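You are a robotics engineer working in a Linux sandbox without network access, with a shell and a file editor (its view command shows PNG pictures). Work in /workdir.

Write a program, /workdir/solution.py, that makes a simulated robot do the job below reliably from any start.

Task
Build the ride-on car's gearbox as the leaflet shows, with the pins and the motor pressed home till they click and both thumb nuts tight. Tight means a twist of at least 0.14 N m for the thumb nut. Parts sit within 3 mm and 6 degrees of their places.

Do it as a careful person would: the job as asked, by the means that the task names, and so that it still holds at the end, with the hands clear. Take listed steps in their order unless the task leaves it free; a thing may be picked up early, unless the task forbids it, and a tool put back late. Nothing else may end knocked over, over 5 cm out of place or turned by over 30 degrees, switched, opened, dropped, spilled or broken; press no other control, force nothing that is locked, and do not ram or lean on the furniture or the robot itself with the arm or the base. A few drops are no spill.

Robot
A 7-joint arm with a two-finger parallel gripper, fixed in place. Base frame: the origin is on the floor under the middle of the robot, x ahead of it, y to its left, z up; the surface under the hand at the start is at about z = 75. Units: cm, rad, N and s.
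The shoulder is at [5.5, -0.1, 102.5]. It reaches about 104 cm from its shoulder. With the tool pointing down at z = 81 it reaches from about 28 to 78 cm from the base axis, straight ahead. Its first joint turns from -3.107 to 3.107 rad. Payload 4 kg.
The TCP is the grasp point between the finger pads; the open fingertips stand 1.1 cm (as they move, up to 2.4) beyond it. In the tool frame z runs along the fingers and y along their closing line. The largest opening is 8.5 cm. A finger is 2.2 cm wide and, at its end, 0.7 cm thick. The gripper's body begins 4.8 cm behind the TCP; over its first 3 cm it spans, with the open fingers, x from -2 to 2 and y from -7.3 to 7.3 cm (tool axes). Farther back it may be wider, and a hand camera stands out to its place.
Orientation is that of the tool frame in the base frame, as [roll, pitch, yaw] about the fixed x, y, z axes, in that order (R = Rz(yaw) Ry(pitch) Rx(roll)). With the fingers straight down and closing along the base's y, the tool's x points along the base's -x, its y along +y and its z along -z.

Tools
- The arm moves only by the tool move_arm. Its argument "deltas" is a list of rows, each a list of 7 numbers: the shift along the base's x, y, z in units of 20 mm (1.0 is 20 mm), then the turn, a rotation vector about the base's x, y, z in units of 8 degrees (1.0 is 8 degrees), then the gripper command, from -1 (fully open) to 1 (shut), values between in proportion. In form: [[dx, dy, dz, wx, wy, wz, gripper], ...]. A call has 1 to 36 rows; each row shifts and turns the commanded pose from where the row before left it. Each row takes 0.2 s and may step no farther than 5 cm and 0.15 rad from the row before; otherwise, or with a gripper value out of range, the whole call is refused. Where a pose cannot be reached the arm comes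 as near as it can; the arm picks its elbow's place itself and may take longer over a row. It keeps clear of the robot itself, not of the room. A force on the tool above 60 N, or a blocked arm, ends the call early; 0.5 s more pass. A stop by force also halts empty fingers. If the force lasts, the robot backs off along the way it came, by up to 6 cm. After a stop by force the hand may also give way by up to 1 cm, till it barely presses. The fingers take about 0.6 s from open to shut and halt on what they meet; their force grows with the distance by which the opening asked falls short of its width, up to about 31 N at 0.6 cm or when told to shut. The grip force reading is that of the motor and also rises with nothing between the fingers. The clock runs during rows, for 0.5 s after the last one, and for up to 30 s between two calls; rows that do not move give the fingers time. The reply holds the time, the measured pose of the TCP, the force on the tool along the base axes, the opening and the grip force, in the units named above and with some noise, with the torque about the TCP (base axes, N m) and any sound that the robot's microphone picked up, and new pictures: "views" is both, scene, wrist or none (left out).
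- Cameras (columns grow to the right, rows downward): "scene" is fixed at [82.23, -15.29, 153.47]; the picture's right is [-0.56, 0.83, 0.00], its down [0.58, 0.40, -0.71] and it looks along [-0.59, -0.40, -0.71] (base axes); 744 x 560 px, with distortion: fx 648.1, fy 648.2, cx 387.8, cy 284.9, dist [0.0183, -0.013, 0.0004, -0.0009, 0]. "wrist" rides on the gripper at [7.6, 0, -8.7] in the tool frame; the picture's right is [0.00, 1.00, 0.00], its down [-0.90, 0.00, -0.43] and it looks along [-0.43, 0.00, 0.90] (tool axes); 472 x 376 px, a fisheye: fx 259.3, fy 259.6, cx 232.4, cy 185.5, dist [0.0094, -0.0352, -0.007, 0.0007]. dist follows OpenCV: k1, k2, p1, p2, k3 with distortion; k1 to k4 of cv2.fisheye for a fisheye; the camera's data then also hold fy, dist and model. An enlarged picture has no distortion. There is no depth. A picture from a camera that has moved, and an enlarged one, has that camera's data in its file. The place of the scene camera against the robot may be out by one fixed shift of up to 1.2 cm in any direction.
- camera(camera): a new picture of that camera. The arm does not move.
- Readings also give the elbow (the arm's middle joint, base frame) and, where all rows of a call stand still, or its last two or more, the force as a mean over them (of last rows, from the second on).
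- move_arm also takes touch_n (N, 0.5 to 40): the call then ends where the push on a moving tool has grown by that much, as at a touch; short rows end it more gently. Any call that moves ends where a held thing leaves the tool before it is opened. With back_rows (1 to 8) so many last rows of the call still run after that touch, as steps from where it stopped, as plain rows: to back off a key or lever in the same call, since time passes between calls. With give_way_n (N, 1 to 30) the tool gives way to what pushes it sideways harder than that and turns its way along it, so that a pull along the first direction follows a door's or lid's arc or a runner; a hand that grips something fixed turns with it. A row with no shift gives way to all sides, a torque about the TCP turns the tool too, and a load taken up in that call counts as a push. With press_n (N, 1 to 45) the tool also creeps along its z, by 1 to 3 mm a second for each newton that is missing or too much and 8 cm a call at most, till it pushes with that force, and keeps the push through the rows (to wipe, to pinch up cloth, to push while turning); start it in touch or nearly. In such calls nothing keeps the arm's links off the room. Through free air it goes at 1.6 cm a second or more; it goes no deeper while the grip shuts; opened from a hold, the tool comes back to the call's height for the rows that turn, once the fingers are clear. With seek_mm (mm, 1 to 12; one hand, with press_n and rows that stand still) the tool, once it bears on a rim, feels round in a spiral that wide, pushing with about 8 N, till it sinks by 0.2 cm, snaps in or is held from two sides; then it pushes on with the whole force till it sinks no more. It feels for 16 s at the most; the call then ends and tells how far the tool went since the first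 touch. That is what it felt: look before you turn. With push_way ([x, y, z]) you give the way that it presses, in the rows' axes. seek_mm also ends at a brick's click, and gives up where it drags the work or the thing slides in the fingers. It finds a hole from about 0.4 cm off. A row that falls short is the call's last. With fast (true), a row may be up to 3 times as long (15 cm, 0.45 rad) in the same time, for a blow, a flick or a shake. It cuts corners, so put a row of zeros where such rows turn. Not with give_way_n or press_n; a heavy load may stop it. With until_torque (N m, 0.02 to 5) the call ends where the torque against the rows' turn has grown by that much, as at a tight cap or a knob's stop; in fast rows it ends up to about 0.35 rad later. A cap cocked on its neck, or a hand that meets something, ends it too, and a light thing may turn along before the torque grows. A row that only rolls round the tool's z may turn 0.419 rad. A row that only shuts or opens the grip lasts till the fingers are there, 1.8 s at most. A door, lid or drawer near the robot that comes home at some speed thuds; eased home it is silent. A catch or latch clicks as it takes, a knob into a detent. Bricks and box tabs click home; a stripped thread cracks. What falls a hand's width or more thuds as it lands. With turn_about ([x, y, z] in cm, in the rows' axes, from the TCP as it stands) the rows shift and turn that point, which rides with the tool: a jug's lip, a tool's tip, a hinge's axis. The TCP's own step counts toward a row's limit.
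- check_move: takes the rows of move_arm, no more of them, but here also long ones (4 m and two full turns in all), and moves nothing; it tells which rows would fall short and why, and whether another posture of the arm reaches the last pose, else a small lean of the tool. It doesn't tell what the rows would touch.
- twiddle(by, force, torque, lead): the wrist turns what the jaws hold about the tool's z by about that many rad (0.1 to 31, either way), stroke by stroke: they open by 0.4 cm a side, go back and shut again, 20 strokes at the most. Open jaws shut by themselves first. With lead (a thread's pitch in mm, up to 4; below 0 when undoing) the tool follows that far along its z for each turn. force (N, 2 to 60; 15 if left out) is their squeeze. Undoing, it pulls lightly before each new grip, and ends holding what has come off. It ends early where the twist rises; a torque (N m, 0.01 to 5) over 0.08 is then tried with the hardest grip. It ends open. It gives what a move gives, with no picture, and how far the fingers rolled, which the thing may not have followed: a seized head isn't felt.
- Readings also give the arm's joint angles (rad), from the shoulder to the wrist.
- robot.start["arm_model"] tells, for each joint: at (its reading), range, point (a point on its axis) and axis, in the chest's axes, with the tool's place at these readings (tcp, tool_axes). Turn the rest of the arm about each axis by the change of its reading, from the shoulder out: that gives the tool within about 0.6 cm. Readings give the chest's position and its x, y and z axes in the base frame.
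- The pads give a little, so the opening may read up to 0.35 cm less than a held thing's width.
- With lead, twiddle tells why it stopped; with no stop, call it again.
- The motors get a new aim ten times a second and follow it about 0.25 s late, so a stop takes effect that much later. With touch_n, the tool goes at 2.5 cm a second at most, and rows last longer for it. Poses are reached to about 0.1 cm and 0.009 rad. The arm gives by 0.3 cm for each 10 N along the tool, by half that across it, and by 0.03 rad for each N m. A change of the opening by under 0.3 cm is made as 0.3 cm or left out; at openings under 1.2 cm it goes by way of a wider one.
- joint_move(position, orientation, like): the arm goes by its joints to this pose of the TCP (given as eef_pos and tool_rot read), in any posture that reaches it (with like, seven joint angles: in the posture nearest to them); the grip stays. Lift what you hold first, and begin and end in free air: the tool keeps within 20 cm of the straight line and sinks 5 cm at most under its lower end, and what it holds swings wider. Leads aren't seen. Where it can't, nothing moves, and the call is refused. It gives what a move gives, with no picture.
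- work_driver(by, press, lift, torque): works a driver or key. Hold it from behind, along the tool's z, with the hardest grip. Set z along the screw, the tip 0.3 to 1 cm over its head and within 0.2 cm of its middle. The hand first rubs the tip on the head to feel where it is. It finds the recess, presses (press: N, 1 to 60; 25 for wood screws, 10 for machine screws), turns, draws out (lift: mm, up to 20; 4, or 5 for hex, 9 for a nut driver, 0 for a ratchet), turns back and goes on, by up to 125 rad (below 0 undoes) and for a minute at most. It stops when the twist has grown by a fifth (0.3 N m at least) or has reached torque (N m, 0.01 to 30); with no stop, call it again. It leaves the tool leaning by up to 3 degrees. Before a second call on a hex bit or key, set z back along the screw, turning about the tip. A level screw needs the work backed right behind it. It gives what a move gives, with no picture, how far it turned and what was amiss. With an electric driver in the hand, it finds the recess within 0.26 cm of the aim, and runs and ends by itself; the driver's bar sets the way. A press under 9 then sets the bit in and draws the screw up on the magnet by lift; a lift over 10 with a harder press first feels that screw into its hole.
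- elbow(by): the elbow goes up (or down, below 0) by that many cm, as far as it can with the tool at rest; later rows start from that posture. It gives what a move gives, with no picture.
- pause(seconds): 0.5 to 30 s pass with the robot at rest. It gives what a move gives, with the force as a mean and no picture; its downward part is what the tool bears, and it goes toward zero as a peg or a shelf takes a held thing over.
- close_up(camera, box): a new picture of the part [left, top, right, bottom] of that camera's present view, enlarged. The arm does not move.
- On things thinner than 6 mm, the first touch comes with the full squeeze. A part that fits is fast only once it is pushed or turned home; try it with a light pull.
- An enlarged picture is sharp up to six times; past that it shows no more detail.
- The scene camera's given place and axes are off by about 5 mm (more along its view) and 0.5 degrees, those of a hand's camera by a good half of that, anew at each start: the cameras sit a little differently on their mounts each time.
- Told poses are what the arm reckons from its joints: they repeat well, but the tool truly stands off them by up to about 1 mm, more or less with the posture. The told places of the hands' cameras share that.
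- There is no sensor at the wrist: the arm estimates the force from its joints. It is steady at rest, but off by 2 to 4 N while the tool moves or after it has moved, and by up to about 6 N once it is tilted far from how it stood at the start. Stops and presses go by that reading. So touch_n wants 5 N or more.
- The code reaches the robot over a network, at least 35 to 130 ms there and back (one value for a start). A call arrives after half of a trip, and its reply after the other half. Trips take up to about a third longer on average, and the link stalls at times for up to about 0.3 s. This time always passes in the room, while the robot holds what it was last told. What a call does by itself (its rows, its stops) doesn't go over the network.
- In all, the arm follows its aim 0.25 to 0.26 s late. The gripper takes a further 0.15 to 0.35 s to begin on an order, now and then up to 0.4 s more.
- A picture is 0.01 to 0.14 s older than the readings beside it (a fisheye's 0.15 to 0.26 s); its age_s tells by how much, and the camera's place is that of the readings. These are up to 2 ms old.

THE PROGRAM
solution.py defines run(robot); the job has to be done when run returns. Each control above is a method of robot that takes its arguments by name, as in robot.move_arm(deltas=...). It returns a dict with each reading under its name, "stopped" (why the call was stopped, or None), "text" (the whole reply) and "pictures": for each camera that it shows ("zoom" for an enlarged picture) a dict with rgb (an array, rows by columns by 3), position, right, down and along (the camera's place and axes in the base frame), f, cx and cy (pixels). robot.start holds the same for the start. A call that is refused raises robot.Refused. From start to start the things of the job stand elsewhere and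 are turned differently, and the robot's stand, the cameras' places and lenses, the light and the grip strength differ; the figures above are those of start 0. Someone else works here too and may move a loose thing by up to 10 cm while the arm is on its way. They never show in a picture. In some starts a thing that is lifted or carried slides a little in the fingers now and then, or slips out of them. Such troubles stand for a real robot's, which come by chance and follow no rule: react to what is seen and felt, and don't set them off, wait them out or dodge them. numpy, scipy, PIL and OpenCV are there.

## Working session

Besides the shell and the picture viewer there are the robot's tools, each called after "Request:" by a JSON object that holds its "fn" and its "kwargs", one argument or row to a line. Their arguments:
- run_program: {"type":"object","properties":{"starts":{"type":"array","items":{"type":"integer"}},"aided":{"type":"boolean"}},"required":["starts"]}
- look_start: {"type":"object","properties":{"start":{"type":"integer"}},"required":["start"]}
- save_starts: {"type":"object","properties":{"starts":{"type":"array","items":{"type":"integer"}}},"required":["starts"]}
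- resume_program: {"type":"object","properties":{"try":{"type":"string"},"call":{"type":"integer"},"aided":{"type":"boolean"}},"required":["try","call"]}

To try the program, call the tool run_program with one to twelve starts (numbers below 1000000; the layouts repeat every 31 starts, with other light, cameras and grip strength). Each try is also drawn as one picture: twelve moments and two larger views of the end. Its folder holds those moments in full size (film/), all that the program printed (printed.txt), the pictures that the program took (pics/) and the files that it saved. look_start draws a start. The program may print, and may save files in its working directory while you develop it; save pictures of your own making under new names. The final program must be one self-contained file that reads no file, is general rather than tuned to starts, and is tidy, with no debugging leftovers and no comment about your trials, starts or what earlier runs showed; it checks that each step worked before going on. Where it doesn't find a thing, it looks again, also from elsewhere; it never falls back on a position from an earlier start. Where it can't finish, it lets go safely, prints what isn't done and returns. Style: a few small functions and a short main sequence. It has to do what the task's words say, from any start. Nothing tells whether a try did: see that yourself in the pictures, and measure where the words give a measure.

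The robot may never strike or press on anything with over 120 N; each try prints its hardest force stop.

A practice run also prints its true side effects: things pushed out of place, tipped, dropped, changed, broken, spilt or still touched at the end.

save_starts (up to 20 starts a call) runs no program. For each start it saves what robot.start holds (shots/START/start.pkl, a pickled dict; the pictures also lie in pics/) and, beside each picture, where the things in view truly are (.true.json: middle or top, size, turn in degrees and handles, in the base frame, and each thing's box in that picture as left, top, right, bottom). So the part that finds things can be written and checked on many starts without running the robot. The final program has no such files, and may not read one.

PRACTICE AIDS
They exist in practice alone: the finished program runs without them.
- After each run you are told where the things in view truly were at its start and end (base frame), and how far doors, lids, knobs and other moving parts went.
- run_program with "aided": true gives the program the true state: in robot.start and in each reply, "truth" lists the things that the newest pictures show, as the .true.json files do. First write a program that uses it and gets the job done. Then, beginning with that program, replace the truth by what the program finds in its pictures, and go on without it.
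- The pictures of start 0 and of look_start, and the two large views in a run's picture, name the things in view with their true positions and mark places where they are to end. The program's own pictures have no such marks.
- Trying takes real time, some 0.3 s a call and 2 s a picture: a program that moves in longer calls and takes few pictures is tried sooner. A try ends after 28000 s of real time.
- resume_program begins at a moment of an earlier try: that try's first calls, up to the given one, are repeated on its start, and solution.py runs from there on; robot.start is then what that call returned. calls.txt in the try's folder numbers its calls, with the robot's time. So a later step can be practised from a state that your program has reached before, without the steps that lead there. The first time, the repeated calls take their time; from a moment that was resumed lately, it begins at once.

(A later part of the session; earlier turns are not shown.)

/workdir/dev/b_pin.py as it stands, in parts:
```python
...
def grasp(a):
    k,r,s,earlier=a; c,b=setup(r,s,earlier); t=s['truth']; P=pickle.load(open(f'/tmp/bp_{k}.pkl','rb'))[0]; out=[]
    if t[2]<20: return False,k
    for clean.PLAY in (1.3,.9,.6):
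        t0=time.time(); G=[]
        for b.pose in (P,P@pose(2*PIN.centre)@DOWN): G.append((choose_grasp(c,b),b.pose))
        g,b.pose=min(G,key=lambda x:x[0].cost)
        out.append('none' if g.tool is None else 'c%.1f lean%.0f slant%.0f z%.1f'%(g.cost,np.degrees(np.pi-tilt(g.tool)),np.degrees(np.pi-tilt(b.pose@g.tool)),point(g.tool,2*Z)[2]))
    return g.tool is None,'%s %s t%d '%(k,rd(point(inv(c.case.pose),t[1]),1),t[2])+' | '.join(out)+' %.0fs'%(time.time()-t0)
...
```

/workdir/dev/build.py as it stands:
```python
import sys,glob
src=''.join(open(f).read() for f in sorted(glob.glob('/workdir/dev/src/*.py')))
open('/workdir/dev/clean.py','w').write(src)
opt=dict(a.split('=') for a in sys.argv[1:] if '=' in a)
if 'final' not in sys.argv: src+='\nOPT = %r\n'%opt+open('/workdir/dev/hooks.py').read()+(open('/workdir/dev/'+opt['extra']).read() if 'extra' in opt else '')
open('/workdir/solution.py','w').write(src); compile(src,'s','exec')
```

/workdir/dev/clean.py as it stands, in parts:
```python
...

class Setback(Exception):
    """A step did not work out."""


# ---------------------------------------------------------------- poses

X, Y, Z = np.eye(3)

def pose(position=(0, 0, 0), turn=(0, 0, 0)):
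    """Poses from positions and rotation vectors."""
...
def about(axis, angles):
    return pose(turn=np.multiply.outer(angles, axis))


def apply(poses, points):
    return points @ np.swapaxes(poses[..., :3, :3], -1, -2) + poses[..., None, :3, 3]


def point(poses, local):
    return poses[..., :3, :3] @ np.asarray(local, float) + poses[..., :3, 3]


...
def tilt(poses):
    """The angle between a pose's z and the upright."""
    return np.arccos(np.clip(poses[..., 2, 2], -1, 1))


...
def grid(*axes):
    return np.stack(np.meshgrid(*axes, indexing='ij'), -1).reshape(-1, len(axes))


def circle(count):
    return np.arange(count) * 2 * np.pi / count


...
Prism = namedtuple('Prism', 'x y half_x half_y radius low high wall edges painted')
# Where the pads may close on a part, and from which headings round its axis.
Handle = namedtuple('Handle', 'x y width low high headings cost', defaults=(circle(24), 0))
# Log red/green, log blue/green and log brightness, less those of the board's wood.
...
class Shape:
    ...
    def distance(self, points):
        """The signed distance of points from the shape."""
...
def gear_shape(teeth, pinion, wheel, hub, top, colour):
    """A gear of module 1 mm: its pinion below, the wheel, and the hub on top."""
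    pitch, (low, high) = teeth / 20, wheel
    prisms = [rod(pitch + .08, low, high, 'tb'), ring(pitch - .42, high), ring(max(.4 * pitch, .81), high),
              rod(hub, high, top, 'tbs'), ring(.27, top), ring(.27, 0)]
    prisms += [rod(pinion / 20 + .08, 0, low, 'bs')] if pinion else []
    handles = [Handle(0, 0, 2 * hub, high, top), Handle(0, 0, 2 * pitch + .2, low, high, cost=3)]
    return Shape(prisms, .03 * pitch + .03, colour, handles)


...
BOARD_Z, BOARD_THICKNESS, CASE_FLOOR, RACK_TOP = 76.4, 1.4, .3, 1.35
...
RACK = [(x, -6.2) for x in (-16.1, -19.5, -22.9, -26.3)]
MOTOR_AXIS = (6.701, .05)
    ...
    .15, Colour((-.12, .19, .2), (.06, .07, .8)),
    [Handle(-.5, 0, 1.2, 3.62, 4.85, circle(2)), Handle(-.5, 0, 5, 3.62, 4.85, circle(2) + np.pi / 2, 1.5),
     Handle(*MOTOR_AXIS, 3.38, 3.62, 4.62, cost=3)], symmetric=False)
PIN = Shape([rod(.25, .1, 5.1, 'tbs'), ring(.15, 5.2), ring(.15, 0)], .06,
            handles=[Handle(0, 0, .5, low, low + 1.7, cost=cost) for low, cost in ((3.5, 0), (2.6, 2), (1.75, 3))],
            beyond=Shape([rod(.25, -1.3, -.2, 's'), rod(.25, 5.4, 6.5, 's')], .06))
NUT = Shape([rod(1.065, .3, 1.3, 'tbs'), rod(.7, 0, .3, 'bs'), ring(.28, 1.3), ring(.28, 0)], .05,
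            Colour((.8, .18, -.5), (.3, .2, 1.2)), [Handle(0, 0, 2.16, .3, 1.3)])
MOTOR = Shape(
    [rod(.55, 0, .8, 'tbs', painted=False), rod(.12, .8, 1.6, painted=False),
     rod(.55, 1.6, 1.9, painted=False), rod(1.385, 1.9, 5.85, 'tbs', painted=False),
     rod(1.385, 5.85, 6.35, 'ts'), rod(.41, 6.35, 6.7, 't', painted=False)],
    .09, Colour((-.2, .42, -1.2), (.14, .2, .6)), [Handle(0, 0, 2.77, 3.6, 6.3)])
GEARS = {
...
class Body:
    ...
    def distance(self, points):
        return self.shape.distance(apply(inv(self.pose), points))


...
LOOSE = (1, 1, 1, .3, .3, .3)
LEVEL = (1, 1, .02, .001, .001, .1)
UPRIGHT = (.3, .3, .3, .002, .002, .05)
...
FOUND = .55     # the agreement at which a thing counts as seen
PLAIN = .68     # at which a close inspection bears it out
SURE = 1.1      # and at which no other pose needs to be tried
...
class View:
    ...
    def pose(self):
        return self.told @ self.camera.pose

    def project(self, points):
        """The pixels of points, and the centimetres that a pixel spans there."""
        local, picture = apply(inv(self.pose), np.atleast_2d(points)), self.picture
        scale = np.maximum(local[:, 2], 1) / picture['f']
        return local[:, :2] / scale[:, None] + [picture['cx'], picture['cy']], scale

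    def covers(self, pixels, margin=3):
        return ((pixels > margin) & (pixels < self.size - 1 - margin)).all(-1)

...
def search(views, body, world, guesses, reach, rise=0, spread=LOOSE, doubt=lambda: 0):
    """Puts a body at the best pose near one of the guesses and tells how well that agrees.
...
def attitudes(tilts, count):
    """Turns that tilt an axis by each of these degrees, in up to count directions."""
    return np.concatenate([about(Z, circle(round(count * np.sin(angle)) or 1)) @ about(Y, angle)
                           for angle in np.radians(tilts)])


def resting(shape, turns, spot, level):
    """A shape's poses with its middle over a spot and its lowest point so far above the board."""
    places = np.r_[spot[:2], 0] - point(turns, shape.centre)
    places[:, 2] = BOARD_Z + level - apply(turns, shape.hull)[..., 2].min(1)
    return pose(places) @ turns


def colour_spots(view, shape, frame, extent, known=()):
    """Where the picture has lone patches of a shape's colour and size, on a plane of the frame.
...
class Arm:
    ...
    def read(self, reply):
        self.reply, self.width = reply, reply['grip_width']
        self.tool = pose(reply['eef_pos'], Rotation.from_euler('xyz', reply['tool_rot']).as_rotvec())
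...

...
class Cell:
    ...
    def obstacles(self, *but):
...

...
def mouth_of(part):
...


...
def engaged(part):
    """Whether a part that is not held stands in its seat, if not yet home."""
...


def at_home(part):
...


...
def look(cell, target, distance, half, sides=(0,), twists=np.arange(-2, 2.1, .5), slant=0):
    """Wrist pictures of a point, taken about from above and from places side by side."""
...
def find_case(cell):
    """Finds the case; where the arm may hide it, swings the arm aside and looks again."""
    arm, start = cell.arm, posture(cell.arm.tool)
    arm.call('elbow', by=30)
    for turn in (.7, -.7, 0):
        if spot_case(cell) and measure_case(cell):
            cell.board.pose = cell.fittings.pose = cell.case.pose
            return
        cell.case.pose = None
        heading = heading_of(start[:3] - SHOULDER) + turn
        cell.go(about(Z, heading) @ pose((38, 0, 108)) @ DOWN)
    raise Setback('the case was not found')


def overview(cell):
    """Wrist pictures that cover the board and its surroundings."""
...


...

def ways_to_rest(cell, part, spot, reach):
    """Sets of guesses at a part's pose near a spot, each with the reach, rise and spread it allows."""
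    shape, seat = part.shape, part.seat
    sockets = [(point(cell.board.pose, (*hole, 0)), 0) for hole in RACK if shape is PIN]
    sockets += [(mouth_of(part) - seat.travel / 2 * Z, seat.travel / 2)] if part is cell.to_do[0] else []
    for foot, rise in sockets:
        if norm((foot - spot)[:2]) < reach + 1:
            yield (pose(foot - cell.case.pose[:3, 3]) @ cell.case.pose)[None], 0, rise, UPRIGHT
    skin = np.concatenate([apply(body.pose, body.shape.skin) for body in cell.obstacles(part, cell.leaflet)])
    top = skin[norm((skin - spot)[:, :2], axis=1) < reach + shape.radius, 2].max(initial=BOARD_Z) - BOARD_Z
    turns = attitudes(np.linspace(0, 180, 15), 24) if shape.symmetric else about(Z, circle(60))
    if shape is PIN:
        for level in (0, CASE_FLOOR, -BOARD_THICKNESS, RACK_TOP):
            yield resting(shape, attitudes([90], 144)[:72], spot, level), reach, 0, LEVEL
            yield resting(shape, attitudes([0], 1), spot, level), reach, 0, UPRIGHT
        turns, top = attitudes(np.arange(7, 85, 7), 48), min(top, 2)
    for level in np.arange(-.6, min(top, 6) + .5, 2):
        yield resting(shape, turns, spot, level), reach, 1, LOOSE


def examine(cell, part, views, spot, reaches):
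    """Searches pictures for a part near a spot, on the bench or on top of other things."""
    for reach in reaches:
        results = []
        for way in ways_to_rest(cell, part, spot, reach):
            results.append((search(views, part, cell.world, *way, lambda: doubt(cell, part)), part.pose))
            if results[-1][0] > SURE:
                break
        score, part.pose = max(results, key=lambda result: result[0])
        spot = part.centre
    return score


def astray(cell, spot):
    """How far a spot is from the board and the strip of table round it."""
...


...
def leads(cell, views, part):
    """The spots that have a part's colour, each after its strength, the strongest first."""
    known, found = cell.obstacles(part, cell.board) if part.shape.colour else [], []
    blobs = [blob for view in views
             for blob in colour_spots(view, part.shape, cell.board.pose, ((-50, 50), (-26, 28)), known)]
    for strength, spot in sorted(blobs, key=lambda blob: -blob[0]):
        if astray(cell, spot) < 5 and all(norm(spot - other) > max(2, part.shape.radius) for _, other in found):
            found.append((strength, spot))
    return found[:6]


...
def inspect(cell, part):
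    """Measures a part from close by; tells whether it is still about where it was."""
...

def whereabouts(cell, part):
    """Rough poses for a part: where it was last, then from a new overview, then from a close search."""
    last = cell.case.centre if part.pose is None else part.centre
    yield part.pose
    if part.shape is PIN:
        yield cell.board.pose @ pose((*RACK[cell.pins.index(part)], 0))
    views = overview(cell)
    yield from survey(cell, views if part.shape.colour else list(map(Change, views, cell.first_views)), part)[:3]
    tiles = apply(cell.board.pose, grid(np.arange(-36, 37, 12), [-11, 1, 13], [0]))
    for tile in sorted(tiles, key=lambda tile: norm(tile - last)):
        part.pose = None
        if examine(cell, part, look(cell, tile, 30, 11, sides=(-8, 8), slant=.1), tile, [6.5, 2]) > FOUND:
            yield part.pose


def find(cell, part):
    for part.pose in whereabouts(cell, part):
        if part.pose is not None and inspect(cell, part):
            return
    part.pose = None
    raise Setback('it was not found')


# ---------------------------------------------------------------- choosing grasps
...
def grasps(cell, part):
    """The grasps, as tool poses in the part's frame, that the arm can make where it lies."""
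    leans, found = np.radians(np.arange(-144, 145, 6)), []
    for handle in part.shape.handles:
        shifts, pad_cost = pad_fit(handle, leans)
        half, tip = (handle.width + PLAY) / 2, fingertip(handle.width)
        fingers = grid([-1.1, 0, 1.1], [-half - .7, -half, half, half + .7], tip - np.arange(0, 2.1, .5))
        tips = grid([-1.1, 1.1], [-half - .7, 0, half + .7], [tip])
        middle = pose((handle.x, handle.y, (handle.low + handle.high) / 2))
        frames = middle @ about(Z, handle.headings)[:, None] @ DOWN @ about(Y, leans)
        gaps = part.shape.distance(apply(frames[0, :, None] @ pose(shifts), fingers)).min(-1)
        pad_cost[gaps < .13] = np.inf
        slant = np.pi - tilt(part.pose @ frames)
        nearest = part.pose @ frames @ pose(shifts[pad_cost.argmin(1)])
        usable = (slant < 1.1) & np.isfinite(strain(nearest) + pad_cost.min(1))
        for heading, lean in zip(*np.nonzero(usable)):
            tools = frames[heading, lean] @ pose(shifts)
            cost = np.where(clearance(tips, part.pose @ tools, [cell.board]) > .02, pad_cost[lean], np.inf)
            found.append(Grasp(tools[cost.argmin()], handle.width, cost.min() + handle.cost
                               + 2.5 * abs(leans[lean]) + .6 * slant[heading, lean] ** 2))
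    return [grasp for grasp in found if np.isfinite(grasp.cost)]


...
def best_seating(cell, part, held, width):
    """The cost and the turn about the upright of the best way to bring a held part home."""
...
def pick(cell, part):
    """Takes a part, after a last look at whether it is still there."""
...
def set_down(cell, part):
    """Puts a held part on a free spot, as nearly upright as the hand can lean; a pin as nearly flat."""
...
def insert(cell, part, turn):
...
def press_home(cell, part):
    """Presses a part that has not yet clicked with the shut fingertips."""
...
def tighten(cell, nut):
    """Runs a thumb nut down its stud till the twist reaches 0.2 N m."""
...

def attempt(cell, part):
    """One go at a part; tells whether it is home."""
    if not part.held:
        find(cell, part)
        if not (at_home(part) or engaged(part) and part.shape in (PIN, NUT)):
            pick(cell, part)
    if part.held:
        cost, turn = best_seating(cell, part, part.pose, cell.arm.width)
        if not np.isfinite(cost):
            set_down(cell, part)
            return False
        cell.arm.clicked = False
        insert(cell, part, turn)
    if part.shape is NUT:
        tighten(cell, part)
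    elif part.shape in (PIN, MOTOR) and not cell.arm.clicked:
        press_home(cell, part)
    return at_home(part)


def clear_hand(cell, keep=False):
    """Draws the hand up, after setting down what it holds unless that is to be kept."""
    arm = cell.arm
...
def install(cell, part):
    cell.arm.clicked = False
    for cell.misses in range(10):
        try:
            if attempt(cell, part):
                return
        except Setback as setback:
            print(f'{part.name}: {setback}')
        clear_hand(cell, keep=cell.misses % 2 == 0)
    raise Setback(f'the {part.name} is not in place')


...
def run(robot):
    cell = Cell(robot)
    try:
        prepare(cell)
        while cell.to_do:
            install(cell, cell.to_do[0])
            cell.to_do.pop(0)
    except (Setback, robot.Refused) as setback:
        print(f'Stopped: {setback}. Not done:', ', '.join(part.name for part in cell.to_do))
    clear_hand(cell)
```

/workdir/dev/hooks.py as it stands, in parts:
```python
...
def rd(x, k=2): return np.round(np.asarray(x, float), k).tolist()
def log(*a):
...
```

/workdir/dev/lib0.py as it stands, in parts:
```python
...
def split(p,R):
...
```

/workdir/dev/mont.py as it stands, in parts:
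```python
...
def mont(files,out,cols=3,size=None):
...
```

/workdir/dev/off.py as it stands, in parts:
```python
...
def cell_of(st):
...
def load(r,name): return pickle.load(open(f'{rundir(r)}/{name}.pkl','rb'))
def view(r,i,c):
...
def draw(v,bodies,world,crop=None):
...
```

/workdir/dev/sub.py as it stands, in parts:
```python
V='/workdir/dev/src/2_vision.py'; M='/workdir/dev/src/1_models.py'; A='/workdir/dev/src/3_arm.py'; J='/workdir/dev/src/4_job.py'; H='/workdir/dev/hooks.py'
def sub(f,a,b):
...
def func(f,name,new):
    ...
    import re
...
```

```bash
cd /workdir; python3 - <<'E'
import sys; sys.path.insert(0,'/workdir/dev')
from sub import *
func(J,'ways_to_rest','''def ways_to_rest(cell, part, spot, reach):
    """Sets of guesses at a part's pose near a spot, each after its bonus and with its reach, rise and spread."""
    shape, seat, pin = part.shape, part.seat, part.shape is PIN
    sockets = [(point(cell.board.pose, (*hole, 0)), 0) for hole in RACK if pin]
    sockets += [(mouth_of(part) - seat.travel / 2 * Z, seat.travel / 2)] if part is cell.to_do[0] else []
    for foot, rise in sockets:
        if norm((foot - spot)[:2]) < reach + 1:
            yield .2, (pose(foot - cell.case.pose[:3, 3]) @ cell.case.pose)[None], 0, rise, UPRIGHT
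    for level in (0, CASE_FLOOR, -BOARD_THICKNESS, RACK_TOP) if pin else ():
        yield -.2, resting(shape, attitudes([90], 144)[:72], spot, level), reach, 0, LEVEL
        yield -.2, resting(shape, attitudes([0], 1), spot, level), reach, 0, UPRIGHT
    skin = np.concatenate([apply(body.pose, body.shape.skin) for body in cell.obstacles(part, cell.leaflet)])
    top = skin[norm((skin - spot)[:, :2], axis=1) < reach + shape.radius, 2].max(initial=BOARD_Z) - BOARD_Z
    turns = attitudes(np.arange(7, 85, 7), 48) if pin else attitudes(np.linspace(0, 180, 15), 24)
    for level in np.arange(-.6, min(top, 2 if pin else 6) + .5, 2):
        guesses = resting(shape, turns if shape.symmetric else about(Z, circle(60)), spot, level)
        yield -.4 * pin, guesses, reach, 1, LOOSE
''')
sub(J,'''        for way in ways_to_rest(cell, part, spot, reach):
            results.append((search(views, part, cell.world, *way, lambda: doubt(cell, part)), part.pose))
''','''        for bonus, *way in ways_to_rest(cell, part, spot, reach):
            results.append((search(views, part, cell.world, *way, lambda: doubt(cell, part)) + bonus, part.pose))
''')
func(J,'doubt','''def room_round(cell, part, *but):
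    """The gap between a part and the nearest other thing."""
    skin = apply(part.pose, part.shape.skin)
    return min(body.distance(skin).min() for body in cell.obstacles(part, *but))


def doubt(cell, part):
    """How much it speaks against a pose that it floats, lies in another thing or is that of a like part."""
    taken = any(body.shape is part.shape and norm(body.centre - part.centre) < 1 for body in cell.obstacles(part))
    return 9 * taken + .3 * max(0, abs(room_round(cell, part)) / (.15 if part.shape is PIN else .5) - 1)
''')
sub(J,"if astray(cell, spot) < 5 and all","if astray(cell, spot) < 10 and all")
sub(J,"for strength, spot in sorted(blobs, key=lambda blob: -blob[0]):","for strength, spot in sorted(blobs, key=lambda blob: .03 * astray(cell, blob[1]) - blob[0]):")
func(J,'survey','''def facing(views, spot):
    """The one or two views that show a spot best."""
    near = sorted(views, key=lambda view: norm(view.project(spot)[0] - view.size / 2))
    return near[:1 + near[1].covers(near[1].project(spot)[0][0], 30)]


def survey(cell, views, part):
    """The rough poses in which pictures from afar may show a part, the likeliest first."""
    found, part.pose = [(FOUND, None)], None
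    reaches = [4.5, 2] if part.shape is MOTOR else [2 + part.shape.radius / 3]
    for strength, spot in leads(cell, views, part):
        if max(score for score, _ in found) > SURE + 2 * strength:
            break
        score = examine(cell, part, facing(views, spot), spot, reaches)
        found.append((score + 2 * strength - .1 * astray(cell, part.centre), part.pose))
    return [place for _, place in sorted(found, key=lambda result: -result[0])]
''')
func(J,'whereabouts','''def whereabouts(cell, part):
    """Rough poses for a part: where it was last, where a new overview hints at it, then tile by tile."""
    last = cell.case.centre if part.pose is None else part.centre
    yield part.pose
    if part.shape is PIN:
        yield cell.board.pose @ pose((*RACK[cell.pins.index(part)], 0))
    views = overview(cell)
    views = views if part.shape.colour else list(map(Change, views, cell.first_views))
    yield from survey(cell, views, part)[:3]
    tiles = apply(cell.board.pose, grid(np.arange(-36, 37, 9), np.arange(-12, 16, 9), [0]))
    for close in (False, True):
        for tile in sorted(tiles, key=lambda tile: norm(tile - last)):
            part.pose = None
            shown = look(cell, tile, 30, 11, sides=(-8, 8), slant=.1) if close else facing(views, tile)
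            if examine(cell, part, shown, tile, [6.4, 2]) > (FOUND if close else PLAIN):
                yield part.pose
''')
func(J,'find','''def find(cell, part):
    """Looks for a part till a close inspection bears it out; tells whether one did."""
    for part.pose in whereabouts(cell, part):
        if part.pose is not None and inspect(cell, part):
            return True
    part.pose = None
    return False
''')
sub(M,'''class Setback(Exception):
    """A step did not work out."""
''','''class Setback(Exception):
    """A step did not work out, and may be tried again."""


class Impasse(Exception):
    """The job cannot go on."""
''')
sub(J,"raise Setback(f'the {part.name} is not in place')","raise Impasse(f'the {part.name} is not in place')")
sub(J,"raise Setback('the case was not found')","raise Impasse('the case was not found')")
sub(J,"except (Setback, robot.Refused) as setback:\n        print(f'Stopped: {setback}.","except (Impasse, Setback, robot.Refused) as trouble:\n        print(f'Stopped: {trouble}.")
func(J,'attempt','''def attempt(cell, part):
    """One go at a part; tells whether it is home."""
    hemmed_in = False
    if not part.held:
        if not find(cell, part):
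            raise Impasse(f'the {part.name} was not found')
        hemmed_in = part.shape is PIN and tilt(part.pose) > .2 and room_round(cell, part, cell.board) < .5
        if not (at_home(part) or engaged(part) and part.shape in (PIN, NUT)):
            pick(cell, part)
    if part.held:
        cost, turn = best_seating(cell, part, part.pose, cell.arm.width)
        if hemmed_in or not np.isfinite(cost):
            set_down(cell, part)
            return False
        cell.arm.clicked = False
        insert(cell, part, turn)
    if part.shape is NUT:
        tighten(cell, part)
    elif part.shape in (PIN, MOTOR) and not cell.arm.clicked:
        press_home(cell, part)
    return at_home(part)
''')
# end-to-end handle
sub(M,'''# Where the pads may close on a part, and from which headings round its axis.
Handle = namedtuple('Handle', 'x y width low high headings cost', defaults=(circle(24), 0))''','''# Where the pads may close on a part: round the z axis of a frame, from some headings.
Handle = namedtuple('Handle', 'width low high headings cost frame', defaults=(circle(24), 0, pose()))''')
sub(M,"[Handle(0, 0, 2 * hub, high, top), Handle(0, 0, 2 * pitch + .2, low, high, cost=3)]","[Handle(2 * hub, high, top), Handle(2 * pitch + .2, low, high, cost=3)]")
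sub(M,'''    [Handle(-.5, 0, 1.2, 3.62, 4.85, circle(2)), Handle(-.5, 0, 5, 3.62, 4.85, circle(2) + np.pi / 2, 1.5),
     Handle(*MOTOR_AXIS, 3.38, 3.62, 4.62, cost=3)], symmetric=False)''','''    [Handle(1.2, 3.62, 4.85, circle(2), 0, pose(-.5 * X)),
     Handle(5, 3.62, 4.85, circle(2) + np.pi / 2, 1.5, pose(-.5 * X)),
     Handle(3.38, 3.62, 4.62, circle(24), 3, pose((*MOTOR_AXIS, 0)))], symmetric=False)''')
sub(M,"handles=[Handle(0, 0, .5, low, low + 1.7, cost=cost) for low, cost in ((3.5, 0), (2.6, 2), (1.75, 3))],","""handles=[Handle(.5, low, low + 1.7, cost=cost) for low, cost in ((3.5, 0), (2.6, 2), (1.75, 3))]
            + [Handle(5.2, -.25, .25, circle(2), 8, pose(2.6 * Z, turn * X)) for turn in (np.pi / 2, -np.pi / 2)],""")
sub(M,"[Handle(0, 0, 2.16, .3, 1.3)]","[Handle(2.16, .3, 1.3)]")
sub(M,"[Handle(0, 0, 2.77, 3.6, 6.3)]","[Handle(2.77, 3.6, 6.3)]")
sub(J,"middle = pose((handle.x, handle.y, (handle.low + handle.high) / 2))","middle = handle.frame @ pose((handle.low + handle.high) / 2 * Z)")
s=open('/workdir/dev/b_pin.py').read().replace("(1.3,.9,.6)","(1.3,)"); open('/workdir/dev/b_pin.py','w').write(s)
E
python3 - <<'E'
import re,glob,collections
S=collections.defaultdict(list)
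for d in sorted(glob.glob('/workdir/runs/02[02]_start*')):
    L=open(d+'/log.txt').read().split('\n')
    for a,b in zip(L,L[1:]):
        if 'measure_gap' in b and ' fit' in a:
            m=re.search(r'\] ([a-z ]+?)( \d)? d\[.*? a\[(.*?)\]',a); v=eval(m.group(3)); S[m.group(1)].append((round(max(v[1:]),2),round(v[1],2)))
for k,v in S.items(): print(k,len(v),sorted(v)[:7])
E
cd dev; export OMP_NUM_THREADS=1; time python3 b_pin.py close | grep -v "^ok.* t90 s1\.[0-9]* d0.00 e0.[01]"
```

```text
pin 51 [(0.21, 0.21), (0.71, 0.62), (0.79, 0.74), (0.85, 0.58), (0.86, 0.31), (0.87, 0.87), (0.88, 0.7)]
output gear 10 [(0.59, 0.58), (0.69, 0.63), (0.75, 0.56), (0.78, 0.78), (0.8, 0.72), (0.82, 0.68), (0.83, 0.63)]
blue gear 10 [(0.63, 0.63), (0.65, 0.65), (0.66, 0.59), (0.69, 0.67), (0.73, 0.62), (0.74, 0.62), (0.76, 0.76)]
orange gear 10 [(0.54, 0.53), (0.54, 0.54), (0.55, 0.49), (0.56, 0.56), (0.57, 0.32), (0.59, 0.59), (0.61, 0.61)]
green gear 11 [(0.35, 0.35), (0.38, 0.34), (0.38, 0.38), (0.39, 0.39), (0.4, 0.39), (0.4, 0.4), (0.44, 0.44)]
cover 9 [(0.75, 0.75), (1.15, 0.8), (1.18, 1.14), (1.2, 1.1), (1.22, 0.99), (1.25, 1.09), (1.27, 1.27)]
thumb nut 18 [(0.75, 0.75), (0.79, 0.79), (0.88, 0.88), (0.88, 0.88), (0.94, 0.94), (0.96, 0.96), (0.99, 0.99)]
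motor 7 [(0.69, 0.5), (0.74, 0.65), (0.76, 0.62), (0.77, 0.77), (0.78, 0.61), (0.78, 0.78), (0.8, 0.65)]
ok  0.3 [-26.4, -6.1, 2.6] t0 s1.20 d0.00 e0.04 0deg (0.04 0) 0s
ok  1.3 [-27.9, -4.7, 1.5] t121 s0.97 d0.06 e0.12 3deg (0.11 3) 22s
ok  2.0 [-13.7, -6.9, 1.3] t115 s1.04 d0.00 e0.09 0deg (0.10 0) 24s
ok  2.1 [1.3, 1.4, 0.5] t90 s1.03 d0.00 e0.25 1deg (0.22 0) 25s
ok  2.2 [-22.9, -6.2, 2.6] t0 s1.27 d0.00 e0.07 0deg (0.07 0) 0s
BAD 2.3 [-21.4, -3.9, 1.1] t111 s0.80 d0.00 e0.56 20deg (0.57 21) 25s
BAD 4.0 [-4.7, -0.1, 4.6] t1 s1.16 d0.00 e0.97 1deg (0.93 1) 0s
BAD 4.1 [-2.1, 1.7, 0.5] t90 s0.79 d0.00 e0.26 1deg (0.25 0) 25s
BAD 4.3 [5.6, -2.0, 0.5] t90 s1.07 d0.00 e0.33 1deg (0.31 0) 24s
ok  5.0 [-10.2, -3.4, 1.4] t61 s0.98 d0.00 e0.20 0deg (0.20 0) 24s
BAD 5.1 [-0.6, 1.1, 4.2] t1 s1.14 d0.00 e0.61 0deg (0.56 1) 0s
BAD 5.2 [1.1, -3.3, 0.5] t90 s0.59 d0.00 e0.22 1deg (0.22 0) 25s
ok  5.3 [-2.9, -0.4, 0.5] t90 s0.99 d0.00 e0.19 0deg (0.18 0) 25s
ok  6.0 [-16.0, -6.2, 2.6] t0 s1.16 d0.00 e0.07 0deg (0.07 0) 0s
ok  6.1 [-1.9, -0.4, 0.5] t90 s0.89 d0.00 e0.13 0deg (0.17 0) 26s
BAD 6.2 [-0.8, -2.2, 0.5] t90 s0.95 d0.00 e1.79 0deg (1.78 0) 25s
BAD 6.3 [0.1, -0.6, 0.5] t90 s0.97 d0.00 e2.16 0deg (2.17 0) 27s
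ok  7.1 [-11.8, -3.2, 2.6] t0 s1.04 d0.00 e0.13 0deg (0.12 0) 26s
BAD 7.3 [-11.3, -2.3, 0.8] t78 s0.83 d0.32 e0.60 10deg (0.63 12) 28s
ok  8.2 [1.8, -0.6, 3.7] t2 s1.13 d0.00 e0.08 0deg (0.08 2) 1s
ok  8.3 [-26.3, -6.3, 2.6] t0 s1.18 d0.00 e0.05 0deg (0.05 0) 1s
ok  10.1 [-18.5, -5.8, 4.2] t0 s0.97 d0.10 e0.17 0deg (0.24 0) 26s
BAD 10.2 [-22.9, -6.4, 2.6] t0 s1.08 d0.00 e0.37 0deg (0.28 0) 26s
BAD 10.3 [-12.6, -2.8, 0.7] t80 s0.95 d0.00 e0.46 7deg (0.48 10) 26s
BAD 12.0 [-7.1, -0.9, 2.3] t84 s0.83 d0.00 e1.94 5deg (1.84 6) 28s
ok  12.2 [-22.9, -6.2, 2.6] t0 s1.35 d0.00 e0.11 0deg (0.11 0) 0s
ok  16.1 [-19.5, -6.1, 2.6] t0 s1.33 d0.00 e0.07 0deg (0.08 0) 0s
ok  16.2 [0.7, 0.9, 0.5] t90 s0.96 d0.00 e0.12 1deg (0.08 0) 26s
ok  18.1 [-18.9, -6.0, 4.2] t0 s1.30 d0.01 e0.12 0deg (0.24 0) 10s
ok  18.2 [-23.0, -6.3, 2.6] t3 s1.44 d0.00 e0.08 0deg (0.10 3) 0s
ok  18.3 [-19.0, -3.8, 0.2] t90 s0.89 d0.00 e0.07 1deg (0.07 0) 25s
12 bad of 48
real	5m44.521s
user	11m0.099s
sys	0m2.484s
```

```bash
cd /workdir/dev; export OMP_NUM_THREADS=1; time python3 b_pin.py grasp '^(1.1|2.1|4.1|4.2|5.2|5.3|6.1|6.3|12.3|16.0|16.2|18.3)$'; cat b_surv.py b_insp.py
```

```text
BAD 1.1 [0.5, 0.5, 0.5] t90 none 10s
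BAD 2.1 [1.3, 1.4, 0.5] t90 none 19s
BAD 4.1 [-2.1, 1.7, 0.5] t90 none 32s
BAD 4.2 [-1.6, -0.9, 0.5] t90 none 32s
BAD 5.2 [1.1, -3.3, 0.5] t90 none 36s
BAD 5.3 [-2.9, -0.4, 0.5] t90 none 25s
BAD 6.1 [-1.9, -0.4, 0.5] t90 none 26s
BAD 6.3 [0.1, -0.6, 0.5] t90 none 27s
ok  12.3 [3.2, 1.9, 0.5] t90 c19.5 lean90 slant24 z2.6 26s
BAD 16.0 [-4.5, -1.5, 0.5] t90 none 31s
BAD 16.2 [0.7, 0.9, 0.5] t90 none 24s
BAD 18.3 [-19.0, -3.8, 0.2] t90 none 24s
11 bad of 12
from b_insp import *
def job(r):
    D=load(r,'data'); c=cell_of(D['state']); views=[view(r,i,c) for i in D['overview']]; out=[]
    for pin, hole in zip(c.pins, RACK): pin.pose = c.board.pose @ pose((*hole, 0))
    for p in c.parts[4:]:
        t=time.time(); n=[]
        def cnt(*a,**k): n.append(examine(*a,**k)); return n[-1]
        clean.examine=cnt
        p.pose=survey(c,views,p)[0]
        T=[np.array(d['truth']['centre']) for k,d in D['parts'].items() if k.rstrip(' 12')==p.name.rstrip(' 12')]
        e=99 if p.pose is None else min(norm(p.centre-x) for x in T); out.append(('%.1f'%e if e<1.5 else 'BAD(%s %.0f)'%(p.name,e))+'/%d/%.0fs'%(len(n),time.time()-t))
    print(r[9:],*out,rd(sorted(n)[::-1][:4]),flush=True)
if __name__=='__main__': Pool(2).map(job,RUNS,1)
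import sys; sys.path.insert(0,'/workdir/dev')
import os; os.environ['OMP_NUM_THREADS']='1'; os.environ['OPENBLAS_NUM_THREADS']='1'
from off import *
from multiprocessing import Pool
cv2.setNumThreads(1)
RUNS=[os.path.basename(d) for d in sorted(glob.glob('/workdir/runs/018_*'))]
def setup(r,name):
    D=load(r,'data'); c=cell_of(D['state']); d=D['parts'][name]; V={k:[view(r,i,c) for i in d[k]] for k in 'ABCS'}
    return c,c.B[name],d['truth'],V
def pickv(V,spec): 
    out=[]
    for s in spec.split(','): out+= V[s[0]][int(s[1]):int(s[1])+1] if len(s)>1 else V[s]
    return out
def job(a):
    r,name,spec=a; c,p,t,V=setup(r,name); views=pickv(V,spec); t0=time.time()
    spot=np.array(t['centre'])+np.random.default_rng(len(name)+len(r)).normal(0,.4,3)
    q=[views,[]]; clean.look=lambda *a,**k: q.pop(0); clean.views_round=lambda *a,**k: views; c.arm.zoom=lambda *a: []
    p.pose=pose(spot-p.shape.centre); ok=inspect(c,p)
    return r[9:],name,ok,agreement(views,p,c.world),p.centre-t['centre'],np.degrees(tilt(p.pose)),t['tilt'],time.time()-t0,p.pose
if __name__=='__main__':
    spec=sys.argv[1]; pat=sys.argv[2] if len(sys.argv)>2 else ''
    jobs=[(r,n,spec) for r in RUNS for n in load(r,'data')['parts'] if pat in n]
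    R=Pool(2).map(job,jobs,1); pickle.dump(R,open('/tmp/insp.pkl','wb'))
    for n in sorted({x[1].rstrip(' 12') for x in R}):
        X=[x for x in R if x[1].startswith(n)]; good=[x for x in X if abs(x[5]-x[6])<4 and norm(x[4])<.3 and x[2]]
        E=np.array([x[4] for x in good]) if good else np.zeros((1,3))
        print('%-12s %d/%d score min %.2f med %.2f  err mean %s sd %s tilt rms %.1f  %.1fs'%(n,len(good),len(X),min(x[3] for x in X),np.median([x[3] for x in X]),rd(E.mean(0)),rd(E.std(0)),np.sqrt(np.mean([(x[5]-x[6])**2 for x in good])),np.mean([x[7] for x in X])))
        for x in X:
            if not any(x is g for g in good): print('     BAD',x[0],x[1],x[2],'%.2f'%x[3],rd(x[4]),'tilt %.0f/%s'%x[5:7])
real	2m39.901s
user	5m9.263s
sys	0m1.538s
```

```bash
cd /workdir/dev; export OMP_NUM_THREADS=1; time python3 b_surv.py 2>&1 | tail -20
```

```text
0 0.1/1/3s 0.3/1/2s 0.3/1/6s 0.2/1/3s 0.0/1/3s 0.4/1/3s 0.7/1/1s 0.2/1/6s [1.5]
13 0.0/1/2s 0.1/1/3s 0.2/1/3s 0.1/1/2s 0.2/1/2s 0.4/2/5s 0.3/1/2s 0.1/2/13s [1.25, 0.57]
11 0.1/1/3s 0.2/1/3s 0.1/1/3s 0.4/1/3s 0.0/1/3s 0.3/1/3s 0.4/1/3s 1.0/5/51s [1.23, 0.95, 0.86, 0.67]
15 0.1/1/3s 0.2/1/3s 0.2/1/3s 0.1/1/3s 0.2/1/3s 0.4/2/5s 0.5/1/2s 0.1/1/6s [1.57]
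2 0.1/1/2s 0.3/1/2s 0.3/1/3s 0.2/1/2s 0.1/1/3s 0.2/1/3s 0.3/1/3s 0.1/1/7s [1.56]
3 0.5/1/2s 0.4/1/3s 0.1/1/5s 0.4/1/3s 0.1/1/2s 0.2/1/3s 0.3/1/3s 0.2/2/11s [1.19, -0.4]
19 0.2/1/3s 0.2/1/3s 0.3/1/4s 0.3/1/2s 0.3/1/2s 0.7/1/3s 0.6/1/2s BAD(motor 23)/6/114s [0.78, 0.78, 0.77, 0.65]
5 0.2/1/3s 0.2/1/3s 0.2/1/3s 0.4/1/3s 0.3/1/3s 0.3/1/3s 0.4/1/3s BAD(motor 31)/6/62s [0.97, 0.78, 0.78, 0.61]
6 0.1/1/2s 0.1/1/3s 0.2/1/3s 0.4/1/3s 0.6/1/2s 0.3/1/2s 0.5/1/3s 0.1/2/18s [1.43, 0.56]
7 0.2/1/2s 0.1/1/3s 0.2/1/3s 0.2/1/3s 0.1/1/3s 0.3/1/3s 0.3/1/3s 0.1/1/7s [1.33]
8 0.1/1/2s 0.3/1/3s 0.4/1/3s 0.5/1/2s 0.1/1/3s 0.2/1/3s 0.1/1/3s 0.1/1/6s [1.24]
9 0.1/1/3s 0.3/1/3s 0.1/1/3s 0.4/1/3s 0.2/1/2s 0.4/1/2s 0.1/1/3s 0.1/1/7s [1.24]
real	4m36.120s
user	8m56.043s
sys	0m1.480s
```

```bash
cd /workdir/dev; export OMP_NUM_THREADS=1; time python3 b_insp.py A0,A3,C 2>&1 | tail -20
```

```text
blue gear    12/12 score min 1.07 med 1.20  err mean [0.03, 0.01, -0.02] sd [0.06, 0.05, 0.04] tilt rms 0.3  3.7s
cover        12/12 score min 1.57 med 1.66  err mean [0.03, 0.04, -0.02] sd [0.05, 0.08, 0.04] tilt rms 1.1  3.6s
green gear   12/12 score min 0.85 med 0.94  err mean [0.04, 0.0, -0.04] sd [0.06, 0.06, 0.04] tilt rms 0.3  4.7s
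motor        12/12 score min 1.02 med 1.61  err mean [0.03, 0.01, 0.0] sd [0.06, 0.05, 0.04] tilt rms 0.1  5.4s
orange gear  12/12 score min 0.86 med 0.97  err mean [0.03, 0.0, -0.01] sd [0.06, 0.03, 0.03] tilt rms 0.2  5.4s
output gear  12/12 score min 1.23 med 1.35  err mean [0.03, 0.01, -0.05] sd [0.05, 0.05, 0.04] tilt rms 0.2  3.7s
pin          4/12 score min 0.92 med 1.07  err mean [0.02, 0.02, -0.07] sd [0.06, 0.08, 0.06] tilt rms 0.0  0.4s
     BAD 0 pin 1 True 1.11 [-3.42, -0.02, -0.02] tilt 0/0
     BAD 2 pin 1 True 1.09 [-2.38, -2.35, -0.08] tilt 0/0
     BAD 3 pin 1 True 1.16 [-2.3, -2.44, -0.04] tilt 0/0
     BAD 5 pin 1 True 1.00 [-2.26, -2.2, 0.03] tilt 0/0
     BAD 6 pin 1 True 1.05 [-2.44, -2.35, -0.03] tilt 0/0
     BAD 7 pin 1 True 1.01 [-2.35, -2.34, -0.02] tilt 0/0
     BAD 8 pin 1 True 1.18 [-2.41, -2.36, -0.04] tilt 0/0
     BAD 9 pin 1 True 1.18 [-2.41, -2.42, -0.01] tilt 0/0
thumb nut    24/24 score min 1.22 med 1.60  err mean [0.02, 0.02, 0.0] sd [0.06, 0.05, 0.05] tilt rms 0.3  4.4s
real	3m38.436s
user	7m10.035s
sys	0m0.921s
```

```bash
cd /workdir/dev; export OMP_NUM_THREADS=1; python3 - <<'E'
from sub import *
sub(J,"if norm((foot - spot)[:2]) < reach + 1:","if norm((foot - spot)[:2]) < reach:")
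E
cat > /tmp/a.py <<'E'
import sys; sys.path.insert(0,'/workdir/dev')
from b_insp import *
def job(r):
    if r.startswith('018'):
        D=load(r,'data'); c=cell_of(D['state']); views=[view(r,i,c) for i in D['overview']]; t=np.array(D['parts']['motor']['truth']['centre'])
        for pin, hole in zip(c.pins, RACK): pin.pose = c.board.pose @ pose((*hole, 0))
        for p in c.parts[4:-1]: p.pose=survey(c,views,p)[0]
    else:
        c=cell_of(load(r,'s_end')); views=[view(r,i,c) for i in (20,22,24,26)]; t=np.array([69.8,-39.5,77.6])
    m=c.B['motor']; m.pose=None; out=[r]; ims=[]
    known=c.obstacles(m,c.board); B=sorted([b for v in views for b in colour_spots(v,MOTOR,c.board.pose,((-50,50),(-26,28)),known)],key=lambda b:.03*astray(c,b[1])-b[0]); L=[]
    for s,x in B:
        if astray(c,x)<10 and all(norm(x-o)>3.6 for _,o in L): L.append((s,x))
    for s,x in L[:10]:
        vs=facing(views,x); sc=examine(c,m,vs,x,[4.5,2]); out.append('%.2f %s -> %.2f n%d %s t%.0f d%.2f err %.1f'%(s,rd(point(inv(c.case.pose),x)[:2],0),sc,len(vs),rd(point(inv(c.case.pose),m.centre),0),np.degrees(tilt(m.pose)),doubt(c,m),norm(m.centre-t)))
        if sc>.7: ims.append(draw(vs[0],[m],c.world,8))
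    return '\n'.join(out),ims
R=Pool(2).map(job,['018_start5','018_start19','022_start36'],1)
for t,_ in R: print(t)
mont([i for _,ims in R for i in ims],'/tmp/v.png',6,260)
E
python3 /tmp/a.py
```

```text
018_start5
0.22 [-3.0, -17.0] -> 0.61 n2 [1.0, -14.0, 3.0] t140 d0.00 err 31.0
0.11 [29.0, 14.0] -> 0.59 n2 [26.0, 15.0, 2.0] t39 d0.00 err 20.5
0.14 [35.0, -17.0] -> 0.28 n2 [34.0, -18.0, 2.0] t169 d0.00 err 45.2
0.23 [-9.0, 23.0] -> 0.97 n1 [-10.0, 25.0, 3.0] t116 d0.01 err 17.4
0.06 [-2.0, -3.0] -> 0.78 n2 [-5.0, -1.0, 2.0] t82 d0.00 err 21.0
0.06 [3.0, 15.0] -> 0.78 n2 [5.0, 17.0, 1.0] t50 d0.00 err 0.3
0.05 [1.0, 3.0] -> 0.56 n2 [1.0, 4.0, 4.0] t166 d0.00 err 13.6
0.04 [9.0, 15.0] -> 0.77 n2 [5.0, 17.0, 1.0] t50 d0.00 err 0.3
0.02 [-32.0, 15.0] -> 0.56 n2 [-26.0, 16.0, 2.0] t11 d0.00 err 31.4
0.02 [-17.0, 19.0] -> 0.72 n2 [-13.0, 25.0, 3.0] t116 d0.07 err 20.1
018_start19
0.09 [29.0, 14.0] -> 0.62 n2 [27.0, 15.0, 1.0] t38 d0.00 err 18.7
0.07 [-2.0, -3.0] -> 0.77 n2 [-5.0, -1.0, 3.0] t82 d0.00 err 22.6
0.06 [4.0, 3.0] -> 0.65 n2 [4.0, -1.0, 2.0] t81 d0.00 err 18.7
0.04 [28.0, -3.0] -> 0.56 n2 [32.0, -3.0, 4.0] t155 d0.00 err 31.4
0.03 [5.0, 15.0] -> 0.78 n2 [8.0, 17.0, 1.0] t38 d0.00 err 0.3
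0.03 [-32.0, 11.0] -> 0.78 n2 [-34.0, 5.0, 3.0] t10 d0.00 err 43.8
0.03 [11.0, 15.0] -> 0.81 n2 [8.0, 17.0, 1.0] t39 d0.00 err 0.3
0.03 [-2.0, 1.0] -> 0.71 n2 [-5.0, -1.0, 2.0] t82 d0.00 err 22.6
0.02 [-17.0, 19.0] -> 0.81 n2 [-12.0, 24.0, 4.0] t119 d0.00 err 21.7
0.04 [9.0, 19.0] -> 0.88 n1 [8.0, 17.0, 2.0] t40 d0.00 err 0.7
022_start36
0.23 [-2.0, -17.0] -> 0.64 n2 [-1.0, -14.0, 3.0] t140 d0.00 err 31.5
0.19 [34.0, -17.0] -> 0.58 n2 [30.0, -14.0, 2.0] t26 d0.00 err 39.5
0.25 [-9.0, 23.0] -> 1.00 n1 [-10.0, 24.0, 4.0] t116 d0.00 err 16.8
0.08 [29.0, 14.0] -> 0.56 n2 [30.0, 16.0, 2.0] t27 d0.00 err 24.9
0.07 [2.0, 16.0] -> 0.85 n2 [5.0, 17.0, 1.0] t49 d0.00 err 0.2
0.06 [-2.0, -3.0] -> 0.44 n2 [-0.0, -4.0, 6.0] t40 d0.00 err 22.3
0.06 [-0.0, 13.0] -> 0.65 n2 [-7.0, 12.0, 3.0] t167 d0.00 err 13.5
0.05 [9.0, 15.0] -> 0.90 n2 [5.0, 17.0, 1.0] t50 d0.00 err 0.1
0.05 [1.0, 3.0] -> 0.45 n2 [8.0, 3.0, 4.0] t178 d0.00 err 14.2
0.05 [-7.0, -2.0] -> 0.84 n2 [-5.0, -6.0, 4.0] t97 d0.00 err 25.4
```

View /tmp/v.png

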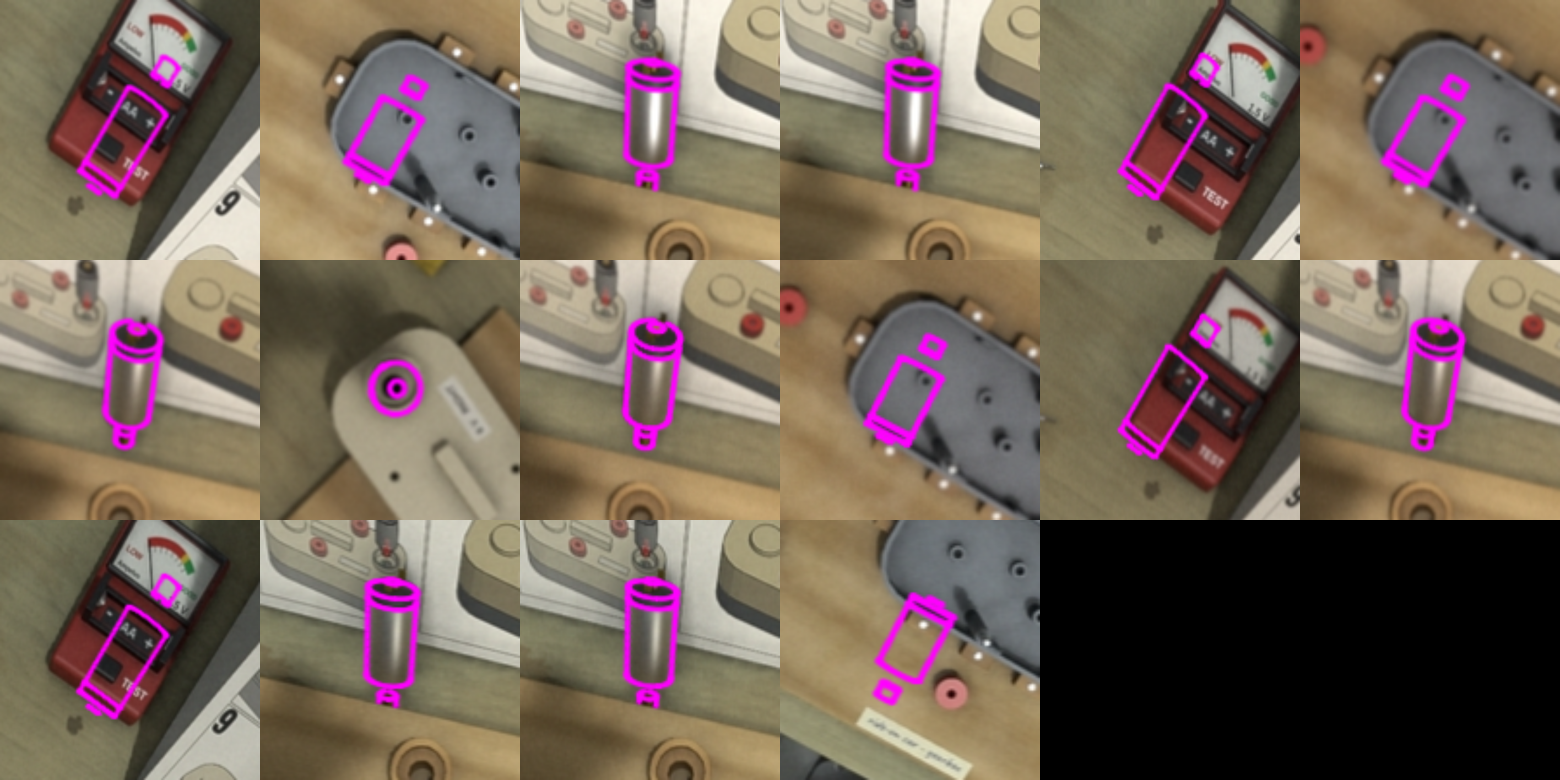

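```bash
cd /workdir/dev; python3 - <<'E'
from sub import *
sub(J,"yield -.4 * pin, guesses, reach, 1, LOOSE","yield -.4 if pin else -.06 * (level + .6), guesses, reach, 1, LOOSE")
sub(J,"return found[:6]","return found[:9]")
sub(J,"yield from survey(cell, views, part)[:3]","yield from survey(cell, views, part)[:4]")
E
cd ..; grep "=====" runs/022_start37/log.txt | tail -1; python3 dev/build.py resume=/workdir/runs/022_start37/s_cover.pkl "stop=thumb nut 2"
```

```text
   628 #310  ===== cover
```

Request:
{"fn": "resume_program", "kwargs": {
  "try": "022_start37",
  "call": 310,
  "aided": true
}}

```text
start 37: the program ran to its end; ended at 970 s after 97 calls; force stops 0; side effects: none; picture: runs/023_start37/film.png
truly, at the start (base frame, cm): output gear middle [46.5, -52.8, 77.4], turned -28.0 degrees; blue gear middle [49.2, -40.4, 77.7], turned 102.0 degrees; orange gear middle [63.7, -47.0, 77.7], turned -109.0 degrees; green gear middle [53.2, -25.0, 77.6], turned -154.0 degrees; gearbox cover middle [96.1, -14.1, 78.6], turned -53.0 degrees; steel pin middle [79.6, -4.3, 79.0], turned -135.0 degrees; steel pin middle [77.1, -6.7, 79.0], turned -135.0 degrees; steel pin middle [74.7, -9.1, 79.0], turned -135.0 degrees; steel pin middle [72.3, -11.5, 79.0], turned -135.0 degrees; thumb nut middle [65.0, -15.3, 77.0], turned -33.0 degrees; thumb nut middle [59.9, -20.3, 77.0], turned -176.0 degrees; drive motor middle [42.5, -45.0, 79.7], turned -94.0 degrees; gearbox case middle [65.3, -27.3, 79.9], turned -135.0 degrees; gearbox job board middle [65.4, -27.2, 77.1], turned -135.0 degrees
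truly, at the end (base frame, cm): gearbox cover middle [65.4, -27.3, 81.0], turned -135.0 degrees; thumb nut middle [64.3, -24.0, 82.9], turned -30.0 degrees; thumb nut middle [59.9, -20.3, 77.0], turned -176.0 degrees; drive motor middle [42.5, -45.0, 79.7], turned -94.0 degrees; gearbox case middle [65.4, -27.3, 79.9], turned -135.0 degrees; gearbox job board middle [65.4, -27.2, 77.1], turned -135.0 degrees; test button middle [89.8, -37.5, 77.0], slid to -0.0 (shut 0.0, open 0.3); tester spring middle [93.4, -37.5, 77.5], slid to -0.0 (shut 0.0, open 0.3); toy gearbox leaflet middle [72.7, -58.4, 88.3], turned -134.0 degrees; screwdriver middle [95.8, -23.2, 75.8], turned -115.0 degrees; battery tester middle [92.6, -40.3, 76.5], turned -135.0 degrees
truly, parts that move: test button slides from 0 (shut) to 3 (open) mm: -0 at the start, -0 to -0 on the way, -0 at the end; tester spring slides from 0 (shut) to 3 (open) mm: -0 at the start, -0 to -0 on the way, -0 at the end; charger switch slides from 0 (shut) to 14 (open) mm: 0 at the start, 0 to 0 on the way, 0 at the end
Stopped: dev stop. Not done: thumb nut 2, motor
```

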